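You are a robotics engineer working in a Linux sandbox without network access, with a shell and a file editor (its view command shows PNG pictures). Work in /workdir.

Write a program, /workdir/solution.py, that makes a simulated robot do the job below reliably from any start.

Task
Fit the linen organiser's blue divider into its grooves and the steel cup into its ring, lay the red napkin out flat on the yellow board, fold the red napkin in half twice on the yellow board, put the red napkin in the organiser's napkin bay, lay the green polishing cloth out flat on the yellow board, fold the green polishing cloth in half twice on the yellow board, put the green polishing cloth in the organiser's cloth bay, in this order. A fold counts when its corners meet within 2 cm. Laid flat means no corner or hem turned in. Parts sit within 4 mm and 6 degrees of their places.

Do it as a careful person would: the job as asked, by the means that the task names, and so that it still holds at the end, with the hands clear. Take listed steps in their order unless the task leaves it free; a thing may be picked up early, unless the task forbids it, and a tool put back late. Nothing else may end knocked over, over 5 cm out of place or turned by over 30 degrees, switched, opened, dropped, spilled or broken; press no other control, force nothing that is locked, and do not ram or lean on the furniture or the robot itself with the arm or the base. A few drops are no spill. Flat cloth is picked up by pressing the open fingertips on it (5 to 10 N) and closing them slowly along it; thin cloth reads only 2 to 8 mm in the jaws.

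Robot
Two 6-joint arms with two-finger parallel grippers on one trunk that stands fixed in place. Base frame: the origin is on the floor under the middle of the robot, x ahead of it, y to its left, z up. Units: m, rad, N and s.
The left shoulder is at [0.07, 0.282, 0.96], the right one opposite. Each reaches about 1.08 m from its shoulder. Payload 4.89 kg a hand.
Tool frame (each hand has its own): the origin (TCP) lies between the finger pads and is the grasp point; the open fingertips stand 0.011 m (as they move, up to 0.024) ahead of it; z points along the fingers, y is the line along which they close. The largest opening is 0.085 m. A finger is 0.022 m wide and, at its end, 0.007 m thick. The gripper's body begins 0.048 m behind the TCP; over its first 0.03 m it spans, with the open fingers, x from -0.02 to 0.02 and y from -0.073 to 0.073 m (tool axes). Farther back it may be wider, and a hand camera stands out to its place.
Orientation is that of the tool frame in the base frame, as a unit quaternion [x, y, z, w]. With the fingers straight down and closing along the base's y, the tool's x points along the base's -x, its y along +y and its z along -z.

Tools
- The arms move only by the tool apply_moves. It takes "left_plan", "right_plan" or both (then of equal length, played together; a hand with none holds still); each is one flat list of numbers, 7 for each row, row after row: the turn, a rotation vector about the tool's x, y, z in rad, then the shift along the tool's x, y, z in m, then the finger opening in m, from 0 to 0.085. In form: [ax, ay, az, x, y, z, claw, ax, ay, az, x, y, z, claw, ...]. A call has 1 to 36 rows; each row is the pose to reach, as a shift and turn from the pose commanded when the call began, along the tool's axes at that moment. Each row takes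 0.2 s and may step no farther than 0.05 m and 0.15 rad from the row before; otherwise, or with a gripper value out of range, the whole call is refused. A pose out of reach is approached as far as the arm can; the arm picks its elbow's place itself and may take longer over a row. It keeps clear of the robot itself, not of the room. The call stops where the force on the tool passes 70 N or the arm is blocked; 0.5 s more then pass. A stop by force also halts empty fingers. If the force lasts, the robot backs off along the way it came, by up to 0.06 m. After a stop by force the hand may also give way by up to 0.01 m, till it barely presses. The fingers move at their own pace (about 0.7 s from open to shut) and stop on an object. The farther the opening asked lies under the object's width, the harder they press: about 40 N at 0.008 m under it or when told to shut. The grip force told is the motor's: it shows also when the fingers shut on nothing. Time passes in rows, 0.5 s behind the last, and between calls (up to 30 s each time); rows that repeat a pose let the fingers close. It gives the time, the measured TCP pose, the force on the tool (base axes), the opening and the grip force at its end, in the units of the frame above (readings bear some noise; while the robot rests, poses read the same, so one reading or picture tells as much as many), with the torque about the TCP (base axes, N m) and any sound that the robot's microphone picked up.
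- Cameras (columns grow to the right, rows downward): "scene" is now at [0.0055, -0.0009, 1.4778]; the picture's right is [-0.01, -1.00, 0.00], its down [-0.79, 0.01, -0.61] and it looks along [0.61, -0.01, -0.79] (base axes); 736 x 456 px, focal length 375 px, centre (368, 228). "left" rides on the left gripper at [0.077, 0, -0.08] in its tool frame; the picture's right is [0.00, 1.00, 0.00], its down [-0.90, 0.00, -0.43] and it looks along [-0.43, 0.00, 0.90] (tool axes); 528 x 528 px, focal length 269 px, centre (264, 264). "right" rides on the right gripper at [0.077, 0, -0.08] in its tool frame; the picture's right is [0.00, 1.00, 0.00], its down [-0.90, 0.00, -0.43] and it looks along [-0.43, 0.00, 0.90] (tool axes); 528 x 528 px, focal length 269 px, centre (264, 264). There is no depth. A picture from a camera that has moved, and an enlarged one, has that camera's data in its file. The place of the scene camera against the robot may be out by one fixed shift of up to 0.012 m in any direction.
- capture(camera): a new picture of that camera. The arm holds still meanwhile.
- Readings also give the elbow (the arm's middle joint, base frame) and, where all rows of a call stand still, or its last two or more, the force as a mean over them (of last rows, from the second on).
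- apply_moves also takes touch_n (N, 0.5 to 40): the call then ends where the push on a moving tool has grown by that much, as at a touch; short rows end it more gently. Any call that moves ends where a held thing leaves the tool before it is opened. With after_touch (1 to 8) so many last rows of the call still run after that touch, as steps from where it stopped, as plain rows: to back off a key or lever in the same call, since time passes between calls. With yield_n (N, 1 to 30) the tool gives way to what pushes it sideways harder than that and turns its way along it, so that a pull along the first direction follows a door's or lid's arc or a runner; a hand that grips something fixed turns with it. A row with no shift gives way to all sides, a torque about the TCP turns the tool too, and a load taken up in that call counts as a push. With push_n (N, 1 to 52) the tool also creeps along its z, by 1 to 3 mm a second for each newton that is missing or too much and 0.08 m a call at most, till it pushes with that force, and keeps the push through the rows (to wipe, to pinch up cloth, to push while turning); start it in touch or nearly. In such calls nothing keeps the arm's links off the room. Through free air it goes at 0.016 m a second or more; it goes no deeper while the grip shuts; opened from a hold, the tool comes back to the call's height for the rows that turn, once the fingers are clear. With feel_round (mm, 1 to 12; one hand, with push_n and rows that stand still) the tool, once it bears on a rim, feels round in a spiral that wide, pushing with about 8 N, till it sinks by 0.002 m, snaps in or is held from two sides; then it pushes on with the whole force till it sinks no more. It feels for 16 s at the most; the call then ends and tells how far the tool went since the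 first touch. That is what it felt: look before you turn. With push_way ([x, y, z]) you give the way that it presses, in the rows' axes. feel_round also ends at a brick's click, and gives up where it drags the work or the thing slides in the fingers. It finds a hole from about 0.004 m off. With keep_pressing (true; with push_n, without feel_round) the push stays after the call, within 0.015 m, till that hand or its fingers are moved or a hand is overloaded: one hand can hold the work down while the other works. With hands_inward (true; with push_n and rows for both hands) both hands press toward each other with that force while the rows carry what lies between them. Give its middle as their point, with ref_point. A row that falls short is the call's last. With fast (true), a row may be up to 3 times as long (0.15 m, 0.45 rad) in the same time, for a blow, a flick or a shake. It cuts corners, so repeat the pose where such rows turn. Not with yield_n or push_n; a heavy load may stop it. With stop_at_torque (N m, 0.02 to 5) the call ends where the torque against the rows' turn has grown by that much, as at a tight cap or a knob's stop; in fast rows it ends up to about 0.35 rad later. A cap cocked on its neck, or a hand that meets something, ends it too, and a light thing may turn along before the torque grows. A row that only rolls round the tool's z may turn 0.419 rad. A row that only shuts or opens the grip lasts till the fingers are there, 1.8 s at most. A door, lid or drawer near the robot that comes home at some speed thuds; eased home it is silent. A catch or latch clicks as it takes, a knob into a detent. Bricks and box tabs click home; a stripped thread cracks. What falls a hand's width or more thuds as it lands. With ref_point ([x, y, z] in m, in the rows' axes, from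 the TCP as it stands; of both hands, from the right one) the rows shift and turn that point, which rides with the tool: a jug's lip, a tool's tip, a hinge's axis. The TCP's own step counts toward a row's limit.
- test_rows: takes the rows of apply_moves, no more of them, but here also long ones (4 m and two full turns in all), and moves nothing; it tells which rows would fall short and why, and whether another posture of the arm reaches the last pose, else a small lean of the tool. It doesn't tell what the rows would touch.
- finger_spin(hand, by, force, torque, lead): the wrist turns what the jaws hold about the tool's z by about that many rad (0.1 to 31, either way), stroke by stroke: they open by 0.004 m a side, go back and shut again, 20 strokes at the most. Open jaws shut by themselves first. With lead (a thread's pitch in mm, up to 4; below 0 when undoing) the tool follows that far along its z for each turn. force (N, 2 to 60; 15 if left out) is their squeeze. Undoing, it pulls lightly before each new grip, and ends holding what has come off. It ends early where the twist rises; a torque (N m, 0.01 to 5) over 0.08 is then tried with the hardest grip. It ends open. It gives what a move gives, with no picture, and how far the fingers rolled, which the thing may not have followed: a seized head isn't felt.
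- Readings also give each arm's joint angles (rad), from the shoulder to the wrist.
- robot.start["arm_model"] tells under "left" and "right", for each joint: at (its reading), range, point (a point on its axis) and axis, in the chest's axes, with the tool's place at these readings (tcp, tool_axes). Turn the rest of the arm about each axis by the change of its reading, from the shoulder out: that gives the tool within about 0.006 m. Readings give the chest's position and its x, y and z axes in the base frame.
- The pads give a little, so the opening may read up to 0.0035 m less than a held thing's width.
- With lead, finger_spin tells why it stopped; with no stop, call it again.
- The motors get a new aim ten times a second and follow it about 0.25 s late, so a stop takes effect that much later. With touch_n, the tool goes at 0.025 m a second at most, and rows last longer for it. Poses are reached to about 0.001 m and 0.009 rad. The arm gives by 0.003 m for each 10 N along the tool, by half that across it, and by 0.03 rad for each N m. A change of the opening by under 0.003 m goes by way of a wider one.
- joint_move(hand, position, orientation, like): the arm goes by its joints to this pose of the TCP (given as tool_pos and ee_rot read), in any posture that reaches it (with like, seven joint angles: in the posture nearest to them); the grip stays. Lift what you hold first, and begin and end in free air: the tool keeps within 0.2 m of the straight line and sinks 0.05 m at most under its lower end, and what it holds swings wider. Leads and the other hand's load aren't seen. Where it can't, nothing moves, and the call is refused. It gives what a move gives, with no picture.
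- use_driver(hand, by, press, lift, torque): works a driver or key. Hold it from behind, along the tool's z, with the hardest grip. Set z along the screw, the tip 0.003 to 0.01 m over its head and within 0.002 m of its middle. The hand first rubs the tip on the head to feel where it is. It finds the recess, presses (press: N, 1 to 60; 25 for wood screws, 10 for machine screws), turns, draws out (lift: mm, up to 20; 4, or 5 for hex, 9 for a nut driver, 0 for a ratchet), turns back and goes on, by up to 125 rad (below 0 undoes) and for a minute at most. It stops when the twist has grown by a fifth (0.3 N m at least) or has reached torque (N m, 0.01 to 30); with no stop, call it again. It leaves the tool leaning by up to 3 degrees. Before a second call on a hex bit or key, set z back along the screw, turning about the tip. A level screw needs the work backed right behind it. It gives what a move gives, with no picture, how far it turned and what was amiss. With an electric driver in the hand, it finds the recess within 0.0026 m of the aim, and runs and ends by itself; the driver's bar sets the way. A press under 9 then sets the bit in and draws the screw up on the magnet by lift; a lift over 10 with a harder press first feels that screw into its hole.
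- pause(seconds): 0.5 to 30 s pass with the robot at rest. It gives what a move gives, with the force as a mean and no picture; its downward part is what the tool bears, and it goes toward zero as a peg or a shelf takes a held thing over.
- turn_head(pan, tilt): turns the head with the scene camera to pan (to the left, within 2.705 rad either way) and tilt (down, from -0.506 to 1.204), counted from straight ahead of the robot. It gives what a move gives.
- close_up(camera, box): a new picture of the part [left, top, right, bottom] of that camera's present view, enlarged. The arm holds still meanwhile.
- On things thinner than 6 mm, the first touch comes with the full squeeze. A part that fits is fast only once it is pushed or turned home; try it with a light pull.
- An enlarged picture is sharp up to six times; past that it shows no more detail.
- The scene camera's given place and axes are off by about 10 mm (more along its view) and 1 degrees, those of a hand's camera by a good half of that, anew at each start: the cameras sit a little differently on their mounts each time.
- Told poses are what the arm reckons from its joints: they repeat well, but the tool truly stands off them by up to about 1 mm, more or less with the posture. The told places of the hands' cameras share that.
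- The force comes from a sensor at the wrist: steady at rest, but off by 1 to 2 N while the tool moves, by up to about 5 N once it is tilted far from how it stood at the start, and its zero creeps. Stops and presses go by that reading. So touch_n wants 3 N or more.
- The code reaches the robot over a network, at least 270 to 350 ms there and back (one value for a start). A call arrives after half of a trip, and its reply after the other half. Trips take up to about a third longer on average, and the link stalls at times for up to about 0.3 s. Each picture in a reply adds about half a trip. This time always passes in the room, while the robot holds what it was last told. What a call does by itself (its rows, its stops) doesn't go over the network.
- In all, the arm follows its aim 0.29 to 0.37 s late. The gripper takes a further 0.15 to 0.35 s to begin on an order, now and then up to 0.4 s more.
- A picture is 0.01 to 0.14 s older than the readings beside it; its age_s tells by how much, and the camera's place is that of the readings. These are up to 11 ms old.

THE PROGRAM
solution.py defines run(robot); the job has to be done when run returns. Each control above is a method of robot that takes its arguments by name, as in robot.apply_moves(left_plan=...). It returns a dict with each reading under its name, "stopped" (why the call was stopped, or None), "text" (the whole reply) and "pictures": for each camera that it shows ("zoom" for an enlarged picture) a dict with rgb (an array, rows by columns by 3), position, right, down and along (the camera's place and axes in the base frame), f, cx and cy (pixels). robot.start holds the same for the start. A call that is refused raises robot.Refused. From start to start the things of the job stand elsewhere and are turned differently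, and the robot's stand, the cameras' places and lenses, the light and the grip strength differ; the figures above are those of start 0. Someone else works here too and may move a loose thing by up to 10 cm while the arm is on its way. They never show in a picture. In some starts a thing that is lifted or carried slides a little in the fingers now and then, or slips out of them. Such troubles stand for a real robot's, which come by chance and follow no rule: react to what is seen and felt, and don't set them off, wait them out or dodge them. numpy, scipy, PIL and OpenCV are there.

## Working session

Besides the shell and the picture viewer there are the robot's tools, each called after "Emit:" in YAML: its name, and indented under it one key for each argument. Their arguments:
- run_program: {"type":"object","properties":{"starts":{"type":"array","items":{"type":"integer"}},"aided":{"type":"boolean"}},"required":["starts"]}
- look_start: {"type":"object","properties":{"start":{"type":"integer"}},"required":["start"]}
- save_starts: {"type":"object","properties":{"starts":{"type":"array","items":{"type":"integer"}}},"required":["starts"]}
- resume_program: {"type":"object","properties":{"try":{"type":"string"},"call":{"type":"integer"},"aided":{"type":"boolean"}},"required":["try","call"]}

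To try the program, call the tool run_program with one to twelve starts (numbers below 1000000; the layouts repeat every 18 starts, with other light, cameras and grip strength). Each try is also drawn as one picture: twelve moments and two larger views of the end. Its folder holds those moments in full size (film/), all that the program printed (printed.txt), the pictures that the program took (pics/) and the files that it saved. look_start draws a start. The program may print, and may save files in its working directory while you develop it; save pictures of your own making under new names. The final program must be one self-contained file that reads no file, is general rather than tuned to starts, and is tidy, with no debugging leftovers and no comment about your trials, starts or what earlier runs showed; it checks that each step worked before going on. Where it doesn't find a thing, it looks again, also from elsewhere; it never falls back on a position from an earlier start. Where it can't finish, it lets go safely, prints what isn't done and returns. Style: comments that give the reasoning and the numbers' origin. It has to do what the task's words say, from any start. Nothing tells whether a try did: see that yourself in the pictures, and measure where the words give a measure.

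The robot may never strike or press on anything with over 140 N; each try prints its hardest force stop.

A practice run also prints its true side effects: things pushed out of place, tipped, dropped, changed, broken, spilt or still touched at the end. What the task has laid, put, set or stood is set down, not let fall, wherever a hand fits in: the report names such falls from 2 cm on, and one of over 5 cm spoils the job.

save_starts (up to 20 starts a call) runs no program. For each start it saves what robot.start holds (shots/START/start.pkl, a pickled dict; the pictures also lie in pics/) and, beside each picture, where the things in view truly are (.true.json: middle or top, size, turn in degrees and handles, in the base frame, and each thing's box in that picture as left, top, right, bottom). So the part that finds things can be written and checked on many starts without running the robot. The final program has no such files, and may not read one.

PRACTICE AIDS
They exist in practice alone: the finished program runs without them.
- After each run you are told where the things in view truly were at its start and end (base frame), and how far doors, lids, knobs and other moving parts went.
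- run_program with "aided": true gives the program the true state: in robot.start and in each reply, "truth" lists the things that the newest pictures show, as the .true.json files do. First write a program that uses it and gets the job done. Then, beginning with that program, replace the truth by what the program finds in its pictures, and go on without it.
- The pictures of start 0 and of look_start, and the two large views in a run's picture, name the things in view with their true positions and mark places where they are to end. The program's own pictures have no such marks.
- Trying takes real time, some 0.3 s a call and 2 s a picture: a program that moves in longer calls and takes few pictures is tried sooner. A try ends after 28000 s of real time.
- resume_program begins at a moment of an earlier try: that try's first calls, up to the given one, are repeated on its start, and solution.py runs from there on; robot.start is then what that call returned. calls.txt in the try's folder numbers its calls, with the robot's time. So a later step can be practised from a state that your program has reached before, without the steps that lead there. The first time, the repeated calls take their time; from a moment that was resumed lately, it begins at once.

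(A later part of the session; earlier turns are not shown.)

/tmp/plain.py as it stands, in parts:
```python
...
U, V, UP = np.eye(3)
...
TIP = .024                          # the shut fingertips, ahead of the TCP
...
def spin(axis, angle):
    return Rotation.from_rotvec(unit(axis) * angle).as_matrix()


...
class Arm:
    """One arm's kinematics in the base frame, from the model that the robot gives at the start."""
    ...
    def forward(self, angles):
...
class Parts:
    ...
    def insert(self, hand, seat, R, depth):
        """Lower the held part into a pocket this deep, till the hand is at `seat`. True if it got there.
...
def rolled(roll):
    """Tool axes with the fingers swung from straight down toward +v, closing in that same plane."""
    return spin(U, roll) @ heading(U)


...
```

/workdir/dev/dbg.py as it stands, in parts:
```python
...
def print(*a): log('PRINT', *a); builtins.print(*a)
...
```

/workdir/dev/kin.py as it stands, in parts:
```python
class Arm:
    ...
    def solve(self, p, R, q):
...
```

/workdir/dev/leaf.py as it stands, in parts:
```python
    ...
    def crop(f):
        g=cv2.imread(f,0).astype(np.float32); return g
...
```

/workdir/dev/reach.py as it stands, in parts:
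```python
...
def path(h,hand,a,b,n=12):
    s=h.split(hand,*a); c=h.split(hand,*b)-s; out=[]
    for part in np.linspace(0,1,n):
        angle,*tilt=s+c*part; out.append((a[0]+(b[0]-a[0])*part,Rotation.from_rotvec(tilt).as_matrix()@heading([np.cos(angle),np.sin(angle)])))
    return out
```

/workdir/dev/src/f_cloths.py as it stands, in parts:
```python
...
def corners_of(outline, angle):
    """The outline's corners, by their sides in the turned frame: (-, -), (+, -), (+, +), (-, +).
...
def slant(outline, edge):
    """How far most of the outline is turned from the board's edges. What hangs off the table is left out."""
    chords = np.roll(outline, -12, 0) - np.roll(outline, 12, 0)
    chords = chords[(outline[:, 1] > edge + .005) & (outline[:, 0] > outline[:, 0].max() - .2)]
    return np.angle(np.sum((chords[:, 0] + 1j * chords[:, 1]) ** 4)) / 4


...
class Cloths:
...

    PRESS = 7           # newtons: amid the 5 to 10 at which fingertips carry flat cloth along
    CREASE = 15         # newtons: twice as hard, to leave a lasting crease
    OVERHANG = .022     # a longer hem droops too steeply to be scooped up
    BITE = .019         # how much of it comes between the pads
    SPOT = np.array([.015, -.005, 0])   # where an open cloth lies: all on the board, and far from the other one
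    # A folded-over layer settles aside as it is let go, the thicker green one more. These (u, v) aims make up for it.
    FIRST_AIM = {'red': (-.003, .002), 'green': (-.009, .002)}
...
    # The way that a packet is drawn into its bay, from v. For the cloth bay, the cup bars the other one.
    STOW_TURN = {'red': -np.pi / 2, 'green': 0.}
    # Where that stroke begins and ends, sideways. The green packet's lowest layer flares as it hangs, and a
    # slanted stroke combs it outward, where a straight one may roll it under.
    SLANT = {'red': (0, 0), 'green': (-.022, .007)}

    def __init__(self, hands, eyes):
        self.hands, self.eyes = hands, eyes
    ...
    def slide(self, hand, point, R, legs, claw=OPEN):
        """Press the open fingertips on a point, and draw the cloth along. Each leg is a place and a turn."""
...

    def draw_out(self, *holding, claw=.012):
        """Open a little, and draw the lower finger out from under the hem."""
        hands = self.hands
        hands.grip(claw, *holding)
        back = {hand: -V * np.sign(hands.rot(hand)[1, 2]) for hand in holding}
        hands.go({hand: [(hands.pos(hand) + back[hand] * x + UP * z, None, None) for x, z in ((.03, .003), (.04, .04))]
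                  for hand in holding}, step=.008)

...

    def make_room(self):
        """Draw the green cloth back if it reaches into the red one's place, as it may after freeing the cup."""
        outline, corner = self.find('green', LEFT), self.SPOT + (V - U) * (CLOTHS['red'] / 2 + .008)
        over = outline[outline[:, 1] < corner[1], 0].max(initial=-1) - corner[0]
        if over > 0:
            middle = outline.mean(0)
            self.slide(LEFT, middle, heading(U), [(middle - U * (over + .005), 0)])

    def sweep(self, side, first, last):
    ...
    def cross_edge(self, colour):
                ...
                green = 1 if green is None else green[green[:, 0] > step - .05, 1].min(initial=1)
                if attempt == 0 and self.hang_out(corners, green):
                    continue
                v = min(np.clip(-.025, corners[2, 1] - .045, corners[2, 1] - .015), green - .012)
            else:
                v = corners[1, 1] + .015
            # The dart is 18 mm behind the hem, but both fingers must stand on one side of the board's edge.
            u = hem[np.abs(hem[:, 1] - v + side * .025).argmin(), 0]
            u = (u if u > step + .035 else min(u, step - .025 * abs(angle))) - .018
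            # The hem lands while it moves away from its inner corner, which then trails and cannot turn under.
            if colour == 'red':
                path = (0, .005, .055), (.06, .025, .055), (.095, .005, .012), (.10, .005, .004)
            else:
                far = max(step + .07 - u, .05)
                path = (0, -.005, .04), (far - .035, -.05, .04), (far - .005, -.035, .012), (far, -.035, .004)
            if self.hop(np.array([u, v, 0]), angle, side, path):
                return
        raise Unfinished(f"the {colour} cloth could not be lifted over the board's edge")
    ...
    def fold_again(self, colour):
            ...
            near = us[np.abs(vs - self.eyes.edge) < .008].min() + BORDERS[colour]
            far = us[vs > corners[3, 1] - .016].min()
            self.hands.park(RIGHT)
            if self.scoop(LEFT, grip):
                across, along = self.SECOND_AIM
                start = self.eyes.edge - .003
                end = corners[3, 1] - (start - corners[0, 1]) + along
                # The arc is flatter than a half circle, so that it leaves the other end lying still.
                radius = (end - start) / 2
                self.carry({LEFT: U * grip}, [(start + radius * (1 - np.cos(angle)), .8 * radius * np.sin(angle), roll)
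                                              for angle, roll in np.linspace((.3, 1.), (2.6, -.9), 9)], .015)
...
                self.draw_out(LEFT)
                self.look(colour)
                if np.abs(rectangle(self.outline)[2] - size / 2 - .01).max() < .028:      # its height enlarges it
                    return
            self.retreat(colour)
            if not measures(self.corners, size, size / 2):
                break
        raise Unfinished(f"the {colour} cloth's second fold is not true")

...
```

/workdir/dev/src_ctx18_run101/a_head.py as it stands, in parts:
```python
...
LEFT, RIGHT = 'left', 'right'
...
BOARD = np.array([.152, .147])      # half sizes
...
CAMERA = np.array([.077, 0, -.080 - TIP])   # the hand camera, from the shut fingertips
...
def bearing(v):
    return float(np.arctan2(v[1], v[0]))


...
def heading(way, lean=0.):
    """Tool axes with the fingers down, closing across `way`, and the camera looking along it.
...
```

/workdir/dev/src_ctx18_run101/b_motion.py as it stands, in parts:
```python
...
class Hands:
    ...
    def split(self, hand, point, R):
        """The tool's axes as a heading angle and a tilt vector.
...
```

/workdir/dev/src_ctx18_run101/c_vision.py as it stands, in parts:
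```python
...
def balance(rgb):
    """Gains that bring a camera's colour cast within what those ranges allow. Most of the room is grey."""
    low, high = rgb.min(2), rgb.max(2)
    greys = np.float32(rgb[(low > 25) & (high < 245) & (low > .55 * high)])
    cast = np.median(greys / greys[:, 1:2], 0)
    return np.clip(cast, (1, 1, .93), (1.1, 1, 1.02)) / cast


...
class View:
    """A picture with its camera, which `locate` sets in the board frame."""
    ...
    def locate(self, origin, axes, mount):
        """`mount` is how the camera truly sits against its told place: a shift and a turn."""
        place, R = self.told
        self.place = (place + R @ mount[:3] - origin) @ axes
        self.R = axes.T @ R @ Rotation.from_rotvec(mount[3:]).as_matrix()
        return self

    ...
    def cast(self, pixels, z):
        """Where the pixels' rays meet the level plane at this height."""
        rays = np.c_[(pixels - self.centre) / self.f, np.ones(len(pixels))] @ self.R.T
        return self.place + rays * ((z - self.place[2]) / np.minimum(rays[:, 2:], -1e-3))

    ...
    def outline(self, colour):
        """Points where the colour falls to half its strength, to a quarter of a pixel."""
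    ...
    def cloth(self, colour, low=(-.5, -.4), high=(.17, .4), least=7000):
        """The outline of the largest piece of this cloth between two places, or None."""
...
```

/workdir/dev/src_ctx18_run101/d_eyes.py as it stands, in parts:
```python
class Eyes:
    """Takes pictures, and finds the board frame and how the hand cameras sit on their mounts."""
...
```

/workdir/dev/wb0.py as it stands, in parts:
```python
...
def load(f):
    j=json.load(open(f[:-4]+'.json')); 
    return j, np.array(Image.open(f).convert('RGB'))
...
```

```bash
cd /workdir; cp solution.py /tmp/plain.py; ls shots | head -3; cat > dev/leaf2.py <<'E'
import sys,pickle,glob,numpy as np
sys.path.insert(0,'/tmp'); import plain as S
from plain import *
np.set_printoptions(precision=3,suppress=True,linewidth=200)
st=pickle.load(open(sorted(glob.glob('/workdir/shots/*/start.pkl'))[0],'rb'))
chest=np.array(st['chest position']),np.array(st['chest axes'])
arm=Arm(st['arm_model']['left'],*chest)
def ik(tcp,R,angles):
    angles=angles.copy()
    for _ in range(100):
        at,turned,points,axes=arm.forward(angles)
        e=np.r_[tcp-at,Rotation.from_matrix(R@turned.T).as_rotvec()*.3]
        if np.linalg.norm(e)<1e-4: break
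        J=np.c_[np.cross(axes,at-points),axes*.3].T
        s=J.T@np.linalg.solve(J@J.T+1e-4*np.eye(6),e); angles+=s*min(1,.2/np.abs(s).max())
    return angles,points,axes
A=spin(UP,-np.pi/4)
def links(board,p,R,q):
    o=np.r_[board,.744]
    q,pts,ax=ik(o+A@(p-R[:,2]*TIP),A@R,q)
    return q,(pts-o)@A,ax@A
if __name__=='__main__':
  print(arm.points,arm.axes,arm.tcp)
  for board in ((.686,-.187),(.651,-.151),(.721,-.081),(.721,-.01),(.721,.061),(.651,.061)):
    q=arm.rest.copy(); print(board)
    for r in (0,-.4): q,_,_=links(board,np.array([-.06,0,.08]),rolled(r),q)
    for name,p,R in (('end',(-.06,.075,.019),rolled(-.9)),('out',(-.06,.115,.059),rolled(-.9)),('up',(-.06,.115,.10),rolled(-.9)),('25%',(-.145,.111,.122),rolled(-.675)),('50%',(-.23,.107,.145),rolled(-.45)),('75%',(-.315,.104,.167),rolled(-.22))):
        q,P,ax=links(board,np.array(p),R,q); print('  ',name,'elbow',P[2],'w1',P[3],'w2',P[4],'w3',P[5])
E
python3 dev/leaf2.py
```

```text
0
1
10
[[0.06  0.42  0.96 ]
 [0.07  0.282 0.96 ]
 [0.202 0.423 1.36 ]
 [0.58  0.449 1.257]
 [0.589 0.322 1.257]
 [0.688 0.329 1.157]] [[ 0.     0.    -1.   ]
 [-0.069  0.998  0.   ]
 [-0.069  0.998  0.   ]
 [ 0.069 -0.998  0.   ]
 [ 0.998  0.069 -0.002]
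 [ 0.002  0.001  1.   ]] [0.688 0.329 1.015]
(0.686, -0.187)
   end elbow [-0.52   0.173  0.365] w1 [-0.196  0.353  0.237] w2 [-0.135  0.242  0.237] w3 [-0.06   0.205  0.122]
   out elbow [-0.526  0.189  0.357] w1 [-0.197  0.388  0.279] w2 [-0.131  0.28   0.279] w3 [-0.06   0.245  0.162]
   up elbow [-0.53   0.186  0.37 ] w1 [-0.198  0.388  0.32 ] w2 [-0.131  0.28   0.32 ] w3 [-0.06   0.245  0.203]
   25% elbow [-0.603  0.144  0.505] w1 [-0.29   0.337  0.368] w2 [-0.223  0.229  0.368] w3 [-0.145  0.215  0.252]
   50% elbow [-0.68   0.096  0.579] w1 [-0.379  0.28   0.409] w2 [-0.313  0.172  0.409] w3 [-0.23   0.179  0.295]
   75% elbow [-0.762  0.043  0.623] w1 [-0.465  0.22   0.438] w2 [-0.4    0.111  0.438] w3 [-0.315  0.14   0.329]
(0.651, -0.151)
   end elbow [-0.497  0.171  0.418] w1 [-0.197  0.349  0.239] w2 [-0.132  0.24   0.239] w3 [-0.06   0.205  0.122]
   out elbow [-0.505  0.184  0.42 ] w1 [-0.198  0.385  0.281] w2 [-0.129  0.278  0.281] w3 [-0.06   0.245  0.162]
   up elbow [-0.513  0.179  0.435] w1 [-0.198  0.385  0.322] w2 [-0.129  0.278  0.322] w3 [-0.06   0.245  0.203]
   25% elbow [-0.586  0.135  0.537] w1 [-0.292  0.332  0.37 ] w2 [-0.221  0.226  0.37 ] w3 [-0.145  0.215  0.252]
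   50% elbow [-0.666  0.082  0.6  ] w1 [-0.381  0.274  0.411] w2 [-0.31   0.169  0.411] w3 [-0.23   0.179  0.295]
   75% elbow [-0.751  0.024  0.633] w1 [-0.468  0.213  0.439] w2 [-0.398  0.107  0.439] w3 [-0.315  0.14   0.329]
(0.721, -0.081)
   end elbow [-0.499  0.117  0.369] w1 [-0.2    0.338  0.244] w2 [-0.124  0.236  0.244] w3 [-0.06   0.205  0.122]
   out elbow [-0.503  0.132  0.352] w1 [-0.201  0.374  0.286] w2 [-0.121  0.274  0.286] w3 [-0.06   0.245  0.162]
   up elbow [-0.506  0.13   0.363] w1 [-0.201  0.374  0.327] w2 [-0.121  0.274  0.327] w3 [-0.06   0.245  0.203]
   25% elbow [-0.578  0.081  0.506] w1 [-0.295  0.318  0.375] w2 [-0.213  0.22   0.375] w3 [-0.145  0.215  0.252]
   50% elbow [-0.653  0.024  0.581] w1 [-0.385  0.256  0.415] w2 [-0.302  0.16   0.415] w3 [-0.23   0.179  0.295]
   75% elbow [-0.731 -0.041  0.625] w1 [-0.473  0.19   0.441] w2 [-0.388  0.096  0.441] w3 [-0.315  0.14   0.329]
(0.721, -0.01)
   end elbow [-0.476  0.087  0.391] w1 [-0.202  0.328  0.248] w2 [-0.118  0.233  0.248] w3 [-0.06   0.205  0.122]
   out elbow [-0.48   0.102  0.376] w1 [-0.202  0.364  0.29 ] w2 [-0.115  0.271  0.29 ] w3 [-0.06   0.245  0.162]
   up elbow [-0.484  0.098  0.389] w1 [-0.202  0.364  0.331] w2 [-0.115  0.271  0.331] w3 [-0.06   0.245  0.203]
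   25% elbow [-0.555  0.045  0.517] w1 [-0.296  0.305  0.379] w2 [-0.206  0.216  0.379] w3 [-0.145  0.215  0.252]
   50% elbow [-0.627 -0.019  0.589] w1 [-0.387  0.24   0.418] w2 [-0.294  0.154  0.418] w3 [-0.23   0.179  0.295]
   75% elbow [-0.701 -0.092  0.629] w1 [-0.476  0.17   0.443] w2 [-0.379  0.087  0.443] w3 [-0.315  0.14   0.329]
(0.721, 0.061)
   end elbow [-0.453  0.057  0.404] w1 [-0.203  0.318  0.252] w2 [-0.111  0.23   0.252] w3 [-0.06   0.205  0.122]
   out elbow [-0.457  0.071  0.389] w1 [-0.203  0.354  0.293] w2 [-0.109  0.269  0.293] w3 [-0.06   0.245  0.162]
   up elbow [-0.461  0.066  0.402] w1 [-0.203  0.354  0.334] w2 [-0.109  0.269  0.334] w3 [-0.06   0.245  0.203]
   25% elbow [-0.529  0.009  0.523] w1 [-0.297  0.292  0.382] w2 [-0.199  0.211  0.382] w3 [-0.145  0.215  0.252]
   50% elbow [-0.598 -0.059  0.592] w1 [-0.388  0.224  0.421] w2 [-0.286  0.148  0.421] w3 [-0.23   0.179  0.295]
   75% elbow [-0.664 -0.14   0.631] w1 [-0.475  0.149  0.445] w2 [-0.369  0.08   0.445] w3 [-0.315  0.14   0.329]
(0.651, 0.061)
   end elbow [-0.429  0.08   0.466] w1 [-0.203  0.317  0.252] w2 [-0.111  0.23   0.252] w3 [-0.06   0.205  0.122]
   out elbow [-0.437  0.089  0.464] w1 [-0.203  0.353  0.293] w2 [-0.108  0.269  0.293] w3 [-0.06   0.245  0.162]
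   up elbow [-0.445  0.081  0.479] w1 [-0.203  0.353  0.334] w2 [-0.108  0.269  0.334] w3 [-0.06   0.245  0.203]
   25% elbow [-0.514  0.02   0.565] w1 [-0.297  0.291  0.383] w2 [-0.198  0.211  0.383] w3 [-0.145  0.215  0.252]
   50% elbow [-0.585 -0.055  0.617] w1 [-0.387  0.221  0.421] w2 [-0.284  0.147  0.421] w3 [-0.23   0.179  0.295]
   75% elbow [-0.652 -0.146  0.64 ] w1 [-0.475  0.144  0.445] w2 [-0.366  0.078  0.445] w3 [-0.315  0.14   0.329]
```

```bash
cd /workdir; cat > dev/leaf3.py <<'E'
from leaf2 import *
# leaflet: box v>.337, z<.261, u in -.311..-.118 ; clearance of wrist-1 / wrist-2 centres and forearm
def clear(P):
    pts=np.vstack([np.linspace(P[2],P[3],12),np.linspace(P[3],P[4],5),np.linspace(P[4],P[5],5)])
    d=np.linalg.norm(np.maximum(0,np.maximum([-.311,.337,0]-pts,pts-[-.118,.757,.261])),axis=1)
    return d.min()
def run(board,poses):
    q=arm.rest.copy(); out=[]
    q,_,_=links(board,np.array([-.2,0,.15]),heading(U),q); p0,R0=np.array([-.2,0,.15]),heading(U)
    for p,R in poses:
        p=np.array(p,float)
        for t in (.25,.5,.75,1):
            Rt=Rotation.from_rotvec(Rotation.from_matrix(R@R0.T).as_rotvec()*t).as_matrix()@R0
            q,P,_=links(board,p0+(p-p0)*t,Rt,q)
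        p0,R0=p,R; out.append(clear(P)*1000)
    return np.round(out)
e=.025
cam=lambda pl,w,l:(np.array(pl)-heading(w,l)@CAMERA,heading(w,l))
for board in ((.686,-.187),(.615,-.116),(.721,-.081),(.721,-.01),(.757,-.045),(.721,.061)):
    print(board)
    print('  old ',run(board,[((-.06,e,.019),rolled(-.9)),((-.06,e+.03,.022),rolled(-.9)),((-.06,e+.04,.059),rolled(-.9))]),
      'new ',run(board,[((-.06,e,.019),rolled(-.75)),((-.06,e+.03,.022),rolled(-.6)),((-.06,e+.04,.059),rolled(-.6))]),
      'same roll',run(board,[((-.06,e,.019),rolled(-.75)),((-.06,e+.03,.022),rolled(-.75)),((-.06,e+.04,.059),rolled(-.75))]))
    print('  survey',[run(board,[cam(*s)])[0] for s in Eyes.SURVEY[LEFT]],'findcup',run(board,[cam((-.17,.2,.3),U,0)]),'divider',[run(board,[((0,.2,.03),heading(-U,-l))])[0] for l in (0,.35,.65,.8)])
    print('  free_cup',run(board,[((-.12,.22,.04),heading(-U,.5)),((-.12,.22,.04),heading(-U,0)),((-.13,.22,.035),heading(-U,-.9)),((0,.22,.045),heading(-U,-.9))]),'hop',[run(board,[((-.19,.12,0),spin(UP,a)@heading(U))])[0] for a in (0,)])
E
cd dev; python3 leaf3.py; cd ..; python3 dev/aim2.py 101 | cut -c1-200 | tail -32
```

```text
(0.686, -0.187)
  old  [28.  2. 15.] new  [53. 56. 65.] same roll [53. 28. 37.]
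  survey [np.float64(226.0), np.float64(286.0), np.float64(222.0), np.float64(189.0), np.float64(159.0), np.float64(301.0)] findcup [172.] divider [np.float64(67.0), np.float64(62.0), np.float64(62.0), np.float64(60.0)]
  free_cup [ 68.  67. 117.  46.] hop [np.float64(139.0)]
(0.615, -0.116)
  old  [35.  9. 19.] new  [61. 64. 73.] same roll [61. 35. 44.]
  survey [np.float64(230.0), np.float64(288.0), np.float64(226.0), np.float64(192.0), np.float64(163.0), np.float64(306.0)] findcup [172.] divider [np.float64(73.0), np.float64(70.0), np.float64(72.0), np.float64(72.0)]
  free_cup [ 71.  75. 117.  60.] hop [np.float64(149.0)]
(0.721, -0.081)
  old  [43. 17. 24.] new  [71. 75. 84.] same roll [71. 45. 53.]
  survey [np.float64(243.0), np.float64(300.0), np.float64(234.0), np.float64(204.0), np.float64(172.0), np.float64(322.0)] findcup [172.] divider [np.float64(84.0), np.float64(82.0), np.float64(84.0), np.float64(85.0)]
  free_cup [ 77.  84. 117.  73.] hop [np.float64(165.0)]
(0.721, -0.01)
  old  [53. 27. 32.] new  [82. 88. 96.] same roll [82. 56. 64.]
  survey [np.float64(254.0), np.float64(309.0), np.float64(243.0), np.float64(215.0), np.float64(181.0), np.float64(333.0)] findcup [172.] divider [np.float64(95.0), np.float64(97.0), np.float64(100.0), np.float64(103.0)]
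  free_cup [ 85.  97. 117.  91.] hop [np.float64(182.0)]
(0.757, -0.045)
  old  [49. 22. 29.] new  [77. 83. 91.] same roll [77. 51. 59.]
  survey [np.float64(251.0), np.float64(307.0), np.float64(240.0), np.float64(212.0), np.float64(178.0), np.float64(331.0)] findcup [172.] divider [np.float64(91.0), np.float64(91.0), np.float64(93.0), np.float64(95.0)]
  free_cup [ 82.  91. 117.  83.] hop [np.float64(175.0)]
(0.721, 0.061)
  old  [64. 37. 42.] new  [ 94. 101. 108.] same roll [94. 68. 75.]
  survey [np.float64(268.0), np.float64(320.0), np.float64(253.0), np.float64(227.0), np.float64(192.0), np.float64(333.0)] findcup [172.] divider [np.float64(107.0), np.float64(112.0), np.float64(117.0), np.float64(122.0)]
  free_cup [ 94. 111. 117. 110.] hop [np.float64(200.0)]
red 101 302 d10  -4 d23  -3 f2 10 -3,6 1,2 -1,-3 t 22 gaps [3.6] lay -3,11 3,8 2,2 bay 13 21
red 101 314 d10  -4 d23  -2 f2 9 -1,3 4,-1 5,-2 t 32 gaps [3.5] lay -1,8 6,5 4,-1 bay 12 28
red 101 295 d10  -3 d23  -3 f2 10 -4,5 -2,2 -1,-3 t 24 gaps [4.0] lay -3,13 3,11 4,3 bay 16 22
red 101 304 d10  -3 d23  -2 f2 10 -5,6 -3,3 0,-2 t 23 gaps [2.3] lay -3,14 1,11 2,5 bay 16 19
red 101 308 d10  -3 d23  -3 f2 10 -5,5 0,2 0,-3 t 23 gaps [3.6] lay -4,12 2,9 4,4 bay 13 21
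red 101 306 d10  -2 d23  -3 f2 11 -4,5 1,3 3,-3 t 24 gaps [3.2] lay -4,9 6,11 10,4 bay 17 23
red 101 310 d10  -2 d23  -5 f2 9 -4,2 0,0 0,-5 t 23 gaps [3.3] lay -3,9 3,7 3,0 bay 13 23
red 101 303 d10  -1 d23  -5 f2 10 -5,3 0,2 0,-5 t 22 gaps [3.0] lay -3,10 1,7 1,0 bay 13 22
red 101 305 d10  -1 d23  -2 f2 8 -5,5 -4,4 -2,-2 t 24 gaps [3.1] lay -4,8 0,8 1,2 bay 11 21
red 101 294 d10   0 d23   0 f2 9 -4,6 -2,6 1,0 t 24 gaps [2.7] lay -3,14 3,13 4,6 bay 14 20
red 101 301 d10   0 d23  -2 f2 9 -3,5 0,5 3,-2 t 25 gaps [3.2] lay -2,12 2,11 6,3 bay 15 20
red 101 290 d10   6 d23   6 f2 9 -5,2 2,8 2,6 t 25 gaps [4.2] lay -2,9 3,11 2,6 bay 11 23
gre 101 290 d10  -4 d23  -1 f2 7 -3,4 3,0 0,-1 t 27 gaps [4.6] lay -5,4 1,3 -1,-2 bay 9 27
gre 101 302 d10  -4 d23  -7 f2 10 -9,0 -5,-4 -6,-7 t 25 gaps [4.0] lay -8,2 -1,1 -2,-5 bay 12 23
gre 101 295 d10  -3 d23  -1 f2 8 -2,4 3,1 3,-1 t 29 gaps [3.6] lay -5,3 1,3 -1,-2 bay 9 26
gre 101 308 d10  -3 d23  -5 f2 8 -6,2 1,-1 -3,-5 t 24 gaps [4.0] lay -7,1 4,1 -1,-4 bay 10 26
gre 101 310 d10  -3 d23  -2 f2 9 -5,3 3,0 -1,-2 t 27 gaps [3.9] lay -7,3 4,2 -2,-2 bay 10 25
gre 101 303 d10  -2 d23  -2 f2 7 -2,4 4,2 2,-2 t 26 gaps [4.2] lay -4,3 4,4 -1,-4 bay 9 26
gre 101 301 d10   0 d23   6 f2 9 0,7 4,7 4,6 t 27 gaps [4.1] lay -4,6 1,7 -3,1 bay 8 26
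gre 101 305 d10   0 d23  -2 f2 7 -5,1 -2,1 -5,-2 t 37 gaps [4.0] lay -8,2 1,4 -2,-1 bay 11 26
gre 101 304 d10   1 d23  12 f2 17 6,8 13,9 12,12 t 33 gaps [3.2] lay -13,12 -3,13 -13,9 bay 18 31
gre 101 294 d10   2 d23  -2 f2 9 -6,0 2,2 0,-2 t 25 gaps [3.9] lay -6,3 6,4 3,0 bay 11 24
gre 101 306 d10   2 d23   7 f2 19 4,5 17,7 11,7 t 35 gaps [4.1] lay -8,3 6,5 -1,3 bay 15 29
gre 101 314 d10   3 d23   8 f2 14 0,7 7,10 10,8 t 29 gaps [4.3] lay -10,7 -1,12 -2,4 bay 12 38
```

```bash
cd /workdir; python3 - <<'E'
from PIL import Image, ImageDraw
import glob,os,re
ds=sorted(glob.glob('/workdir/runs/10[23]_start*'))
W=232
s=Image.new('RGB',(W*8,W*6))
for k,d in enumerate(ds):
    P=sorted(glob.glob(d+'/pics/*.png')); seq=''.join(os.path.basename(f).split('_')[1][0] for f in P)
    i=[m.start()+7 for m in re.finditer('rrrrrrrll',seq)][-1]
    for j in (0,1):
        im=Image.open(P[i+j]).convert('RGB').crop((170,0,528,358)).resize((W,W),Image.LANCZOS); ImageDraw.Draw(im).text((3,3),d[-3:]+' '+os.path.basename(P[i+j])[:3],fill=(255,0,0)); s.paste(im,(((k%4)*2+j)*W,k//4*W))
s.save('/workdir/sheets/chk.png')
E
```

```text
(no output)
```

View /workdir/sheets/chk.png

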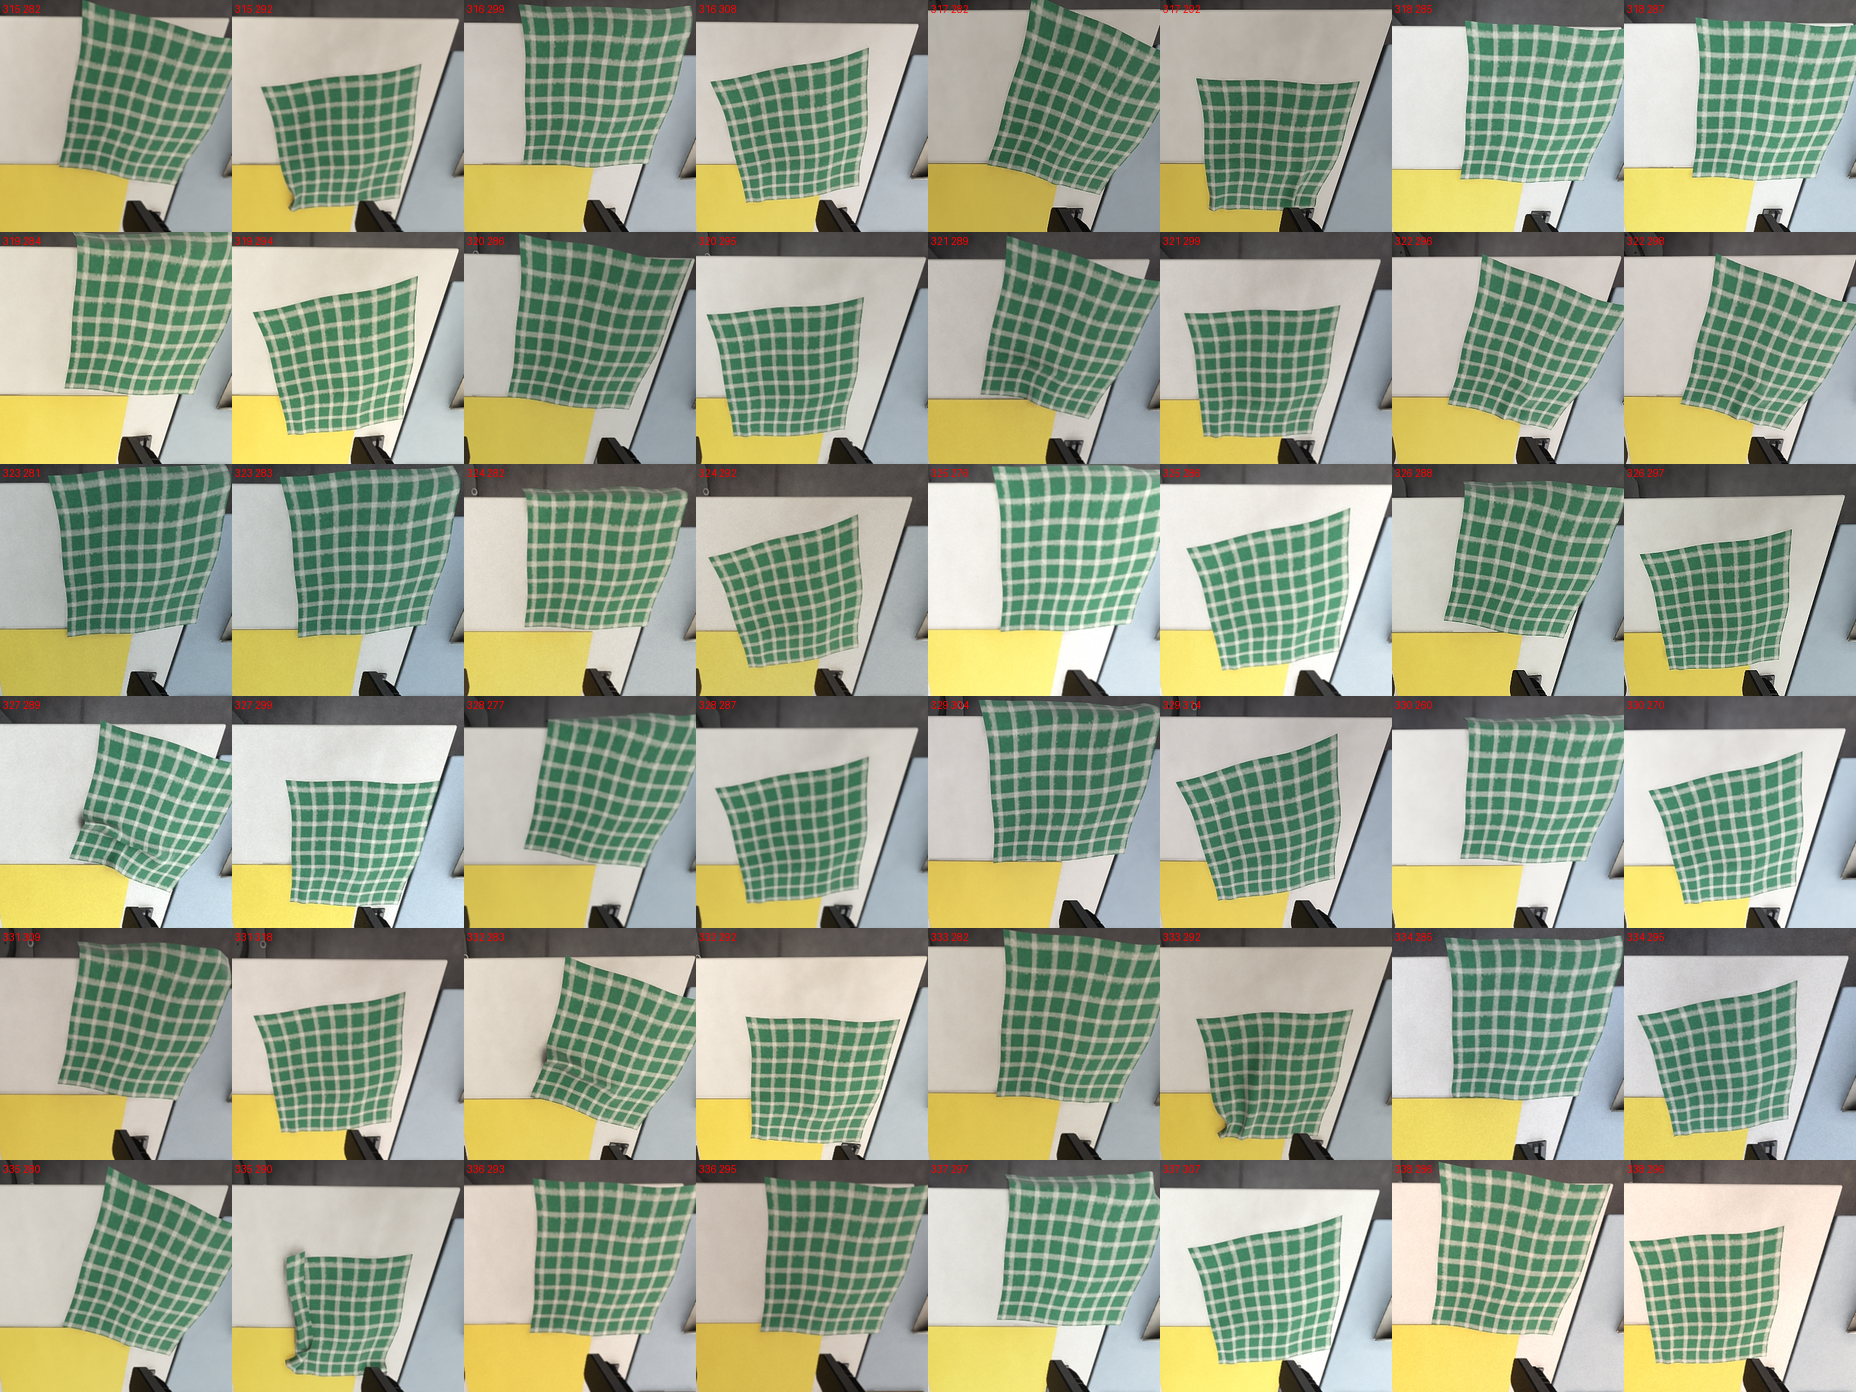

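```bash
cd /workdir; cat > dev/hop9.py <<'E'
import sys,glob,os,re,json,numpy as np
sys.path.insert(0,'/tmp'); from plain import *
from PIL import Image
B={0:(.721,-.081),1:(.721,-.01),2:(.686,-.045),3:(.651,-.01),4:(.651,-.081),5:(.686,-.187),6:(.651,.061),7:(.686,-.187),8:(.757,-.045),9:(.721,-.01),10:(.721,.061),11:(.651,-.151),12:(.651,-.01),13:(.686,.025),14:(.721,-.081),15:(.651,-.01),16:(.615,-.116),17:(.651,.061)}
rows=[]
for d in sorted(glob.glob('/workdir/runs/10[0123]_start*')):
    P=sorted(glob.glob(d+'/pics/*.png')); seq=''.join(os.path.basename(f).split('_')[1][0] for f in P)
    m=[m.start()+7 for m in re.finditer('rrrrrrrll',seq)]
    if not m: continue
    i=m[-1]; n=int(d.split('start')[1])
    if int(os.path.basename(P[i+1])[:3])-int(os.path.basename(P[i])[:3])<5: continue
    def view(f):
        p=json.load(open(f[:-4]+'.json')); p['rgb']=np.array(Image.open(f).convert('RGB'))
        g=balance(np.array(Image.open(d+'/pics/000_left.png').convert('RGB')))
        v=View('left',p,g); o=np.r_[B[n%18],.744]; A=spin(UP,-np.pi/4); v.locate(o,A,np.zeros(6))
        y=v.cast(v.outline('yellow'),0); y=y[(y[:,1]>-.12)&(y[:,1]<-.04)&(y[:,0]<0)]
        return v.locate(o+A@U*(np.median(y[:,0])+BOARD[0]),A,np.zeros(6))
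    o=view(P[i]).cloth('green'); c=corners_of(o,slant(o,-.18)); a=bearing(c[2]-c[1])-np.pi/2; step=-BOARD[0]
    hem=o[((o-c[1])@spin(UP,a)@U>-.014)&(o[:,1]>c[1,1]+.02)&(np.abs(o[:,1])<BOARD[1])]
    v=c[1,1]+.015; u=hem[np.abs(hem[:,1]-v-.025).argmin(),0]; h=u; u=(u if u>step+.035 else min(u,step-.025*abs(a)))-.018
    s=o[np.abs(o[:,0]-u-.025*a)<.003,1].min()
    o2=view(P[i+1]).cloth('green')
    rows.append(((v-s)*1000,d[-12:],a,(c[1,0]-step)*1000,(h-u)*1000,cv2.contourArea(np.float32(o2[:,:2]))/.26**2))
for r in sorted(rows): print('flap %.0f %s angle %.2f corner-over-edge %.0f behind hem %.0f area after %.2f'%r)
E
python3 dev/hop9.py
```

```text
flap 11 102_start317 angle -0.24 corner-over-edge -2 behind hem 31 area after 1.06
flap 12 103_start332 angle -0.28 corner-over-edge -5 behind hem 26 area after 1.04
flap 12 100_start260 angle -0.23 corner-over-edge -2 behind hem 28 area after 0.99
flap 12 102_start315 angle -0.19 corner-over-edge -3 behind hem 28 area after 1.02
flap 12 103_start327 angle -0.33 corner-over-edge -13 behind hem 19 area after 1.03
flap 13 103_start335 angle -0.27 corner-over-edge -3 behind hem 27 area after 0.85
flap 13 101_start303 angle -0.24 corner-over-edge -16 behind hem 18 area after 0.98
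flap 13 102_start321 angle -0.22 corner-over-edge -11 behind hem 18 area after 0.99
flap 13 101_start310 angle -0.16 corner-over-edge -37 behind hem 18 area after 1.01
flap 13 103_start328 angle -0.16 corner-over-edge -35 behind hem 18 area after 0.98
flap 13 101_start308 angle -0.17 corner-over-edge -31 behind hem 18 area after 0.96
flap 13 100_start290 angle -0.17 corner-over-edge -32 behind hem 18 area after 0.94
flap 13 101_start290 angle -0.17 corner-over-edge -31 behind hem 18 area after 0.98
flap 13 102_start326 angle -0.15 corner-over-edge -26 behind hem 18 area after 0.99
flap 13 103_start331 angle -0.14 corner-over-edge -23 behind hem 18 area after 0.96
flap 13 100_start295 angle -0.14 corner-over-edge -24 behind hem 18 area after 1.06
flap 13 101_start295 angle -0.14 corner-over-edge -25 behind hem 18 area after 1.06
flap 13 100_start254 angle -0.15 corner-over-edge -28 behind hem 18 area after 1.04
flap 13 100_start255 angle -0.17 corner-over-edge -6 behind hem 18 area after 1.07
flap 13 102_start320 angle -0.11 corner-over-edge -2 behind hem 21 area after 1.01
flap 13 101_start302 angle -0.10 corner-over-edge -2 behind hem 21 area after 1.09
flap 13 103_start338 angle -0.10 corner-over-edge -3 behind hem 18 area after 0.98
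flap 13 102_start319 angle -0.10 corner-over-edge -16 behind hem 18 area after 1.05
flap 13 101_start301 angle -0.10 corner-over-edge -16 behind hem 18 area after 1.00
flap 13 103_start330 angle -0.08 corner-over-edge -17 behind hem 18 area after 1.00
flap 13 103_start333 angle -0.08 corner-over-edge -1 behind hem 25 area after 0.98
flap 13 100_start258 angle -0.08 corner-over-edge -17 behind hem 18 area after 1.02
flap 13 100_start294 angle -0.03 corner-over-edge -17 behind hem 18 area after 0.97
flap 13 100_start297 angle -0.12 corner-over-edge -3 behind hem 20 area after 0.97
flap 13 101_start294 angle -0.03 corner-over-edge -17 behind hem 18 area after 1.04
flap 13 102_start316 angle -0.00 corner-over-edge -2 behind hem 18 area after 1.00
flap 13 102_start324 angle -0.00 corner-over-edge -11 behind hem 18 area after 0.94
flap 13 101_start306 angle -0.04 corner-over-edge -12 behind hem 18 area after 1.04
flap 14 103_start337 angle -0.10 corner-over-edge -16 behind hem 18 area after 0.98
flap 14 103_start334 angle 0.00 corner-over-edge -2 behind hem 18 area after 1.06
flap 14 100_start298 angle 0.03 corner-over-edge 0 behind hem 18 area after 1.02
flap 14 100_start253 angle 0.03 corner-over-edge 0 behind hem 20 area after 0.99
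flap 14 103_start329 angle 0.02 corner-over-edge -1 behind hem 18 area after 1.05
flap 15 102_start325 angle -0.02 corner-over-edge -1 behind hem 18 area after 1.06
```

```bash
cd /workdir/dev; cp -r src src_ctx18_run103; cp ../solution.py solution_run103.py; python3 - <<'E'
p='src/f_cloths.py'
s=open(p).read()
def rep(a,b):
    global s
    assert s.count(a)==1,a
    s=s.replace(a,b)
rep("""    def draw_out(self, *holding, claw=.012):
        \"\"\"Open a little, and draw the lower finger out from under the hem.\"\"\"""",
"""    def draw_out(self, *holding, claw=.012, R=None):
        \"\"\"Open a little, and draw the lower finger out from under the hem. The hand may turn to `R` meanwhile.\"\"\"""")
rep("UP * z, None, None) for x, z in ((.03, .003), (.04, .04))]","UP * z, R, None) for x, z in ((.03, .003), (.04, .04))]")
rep("""    def make_room(self):""","""    def draw_back(self, outline, by):
        \"\"\"Slide a cloth that lies before the board away from it.\"\"\"
        middle = outline.mean(0)
        self.slide(LEFT, middle, heading(U), [(middle - U * by, 0)])

    def make_room(self):""")
rep("""            middle = outline.mean(0)
            self.slide(LEFT, middle, heading(U), [(middle - U * (over + .005), 0)])
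""","""            self.draw_back(outline, over + .005)
""")
rep("""            u = (u if u > step + .035 else min(u, step - .025 * abs(angle))) - .018
""","""            back = 0 if u > step + .035 else max(0, u - step + .025 * abs(angle))
            if colour == 'green' and attempt == 0 and back > .003:      # a dart so far in would curl its corner up
                self.draw_back(outline, back + .005)
                continue
            u -= back + .018
""")
rep("""                radius = (end - start) / 2
""","""                # Rolled past -0.75, the wrist would reach over the next table, where tall things stand.
                radius, over = (end - start) / 2, -.75
""")
rep("(2.6, -.9), 9)","(2.6, over), 9)")
rep("[(end, .019, -.9)], .01, 1)\n                self.draw_out(LEFT)\n","[(end, .019, over)], .01, 1)\n                self.draw_out(LEFT, R=rolled(over + .15))      # with this roll back, the wrist comes no farther\n")
rep("SECOND_AIM = .002, -.006 ","SECOND_AIM = .002, -.007 ")
open(p,'w').write(s)
E
./mk.sh; awk 'length>120' ../solution.py | wc -l; diff solution_run103.py ../solution.py; python3 -m pyflakes ../solution.py 2>&1 | head -5
```

```text
ok
0
1022c1022
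<     SECOND_AIM = .002, -.006    # a top layer that is 6 mm too long would make the fold stand on edge in the jaws
---
>     SECOND_AIM = .002, -.007    # a top layer that is 6 mm too long would make the fold stand on edge in the jaws
1105,1106c1105,1106
<     def draw_out(self, *holding, claw=.012):
<         """Open a little, and draw the lower finger out from under the hem."""
---
>     def draw_out(self, *holding, claw=.012, R=None):
>         """Open a little, and draw the lower finger out from under the hem. The hand may turn to `R` meanwhile."""
1110c1110
<         hands.go({hand: [(hands.pos(hand) + back[hand] * x + UP * z, None, None) for x, z in ((.03, .003), (.04, .04))]
---
>         hands.go({hand: [(hands.pos(hand) + back[hand] * x + UP * z, R, None) for x, z in ((.03, .003), (.04, .04))]
1117a1118,1122
>     def draw_back(self, outline, by):
>         """Slide a cloth that lies before the board away from it."""
>         middle = outline.mean(0)
>         self.slide(LEFT, middle, heading(U), [(middle - U * by, 0)])
> 
1123,1124c1128
<             middle = outline.mean(0)
<             self.slide(LEFT, middle, heading(U), [(middle - U * (over + .005), 0)])
---
>             self.draw_back(outline, over + .005)
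1195c1199,1203
<             u = (u if u > step + .035 else min(u, step - .025 * abs(angle))) - .018
---
>             back = 0 if u > step + .035 else max(0, u - step + .025 * abs(angle))
>             if colour == 'green' and attempt == 0 and back > .003:      # a dart so far in would curl its corner up
>                 self.draw_back(outline, back + .005)
>                 continue
>             u -= back + .018
1352c1360,1361
<                 radius = (end - start) / 2
---
>                 # Rolled past -0.75, the wrist would reach over the next table, where tall things stand.
>                 radius, over = (end - start) / 2, -.75
1354,1356c1363,1365
<                                               for angle, roll in np.linspace((.3, 1.), (2.6, -.9), 9)], .015)
<                 self.carry({LEFT: U * (grip + far - near + across)}, [(end, .019, -.9)], .01, 1)
<                 self.draw_out(LEFT)
---
>                                               for angle, roll in np.linspace((.3, 1.), (2.6, over), 9)], .015)
>                 self.carry({LEFT: U * (grip + far - near + across)}, [(end, .019, over)], .01, 1)
>                 self.draw_out(LEFT, R=rolled(over + .15))      # with this roll back, the wrist comes no farther
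python3.13: No module named pyflakes
```

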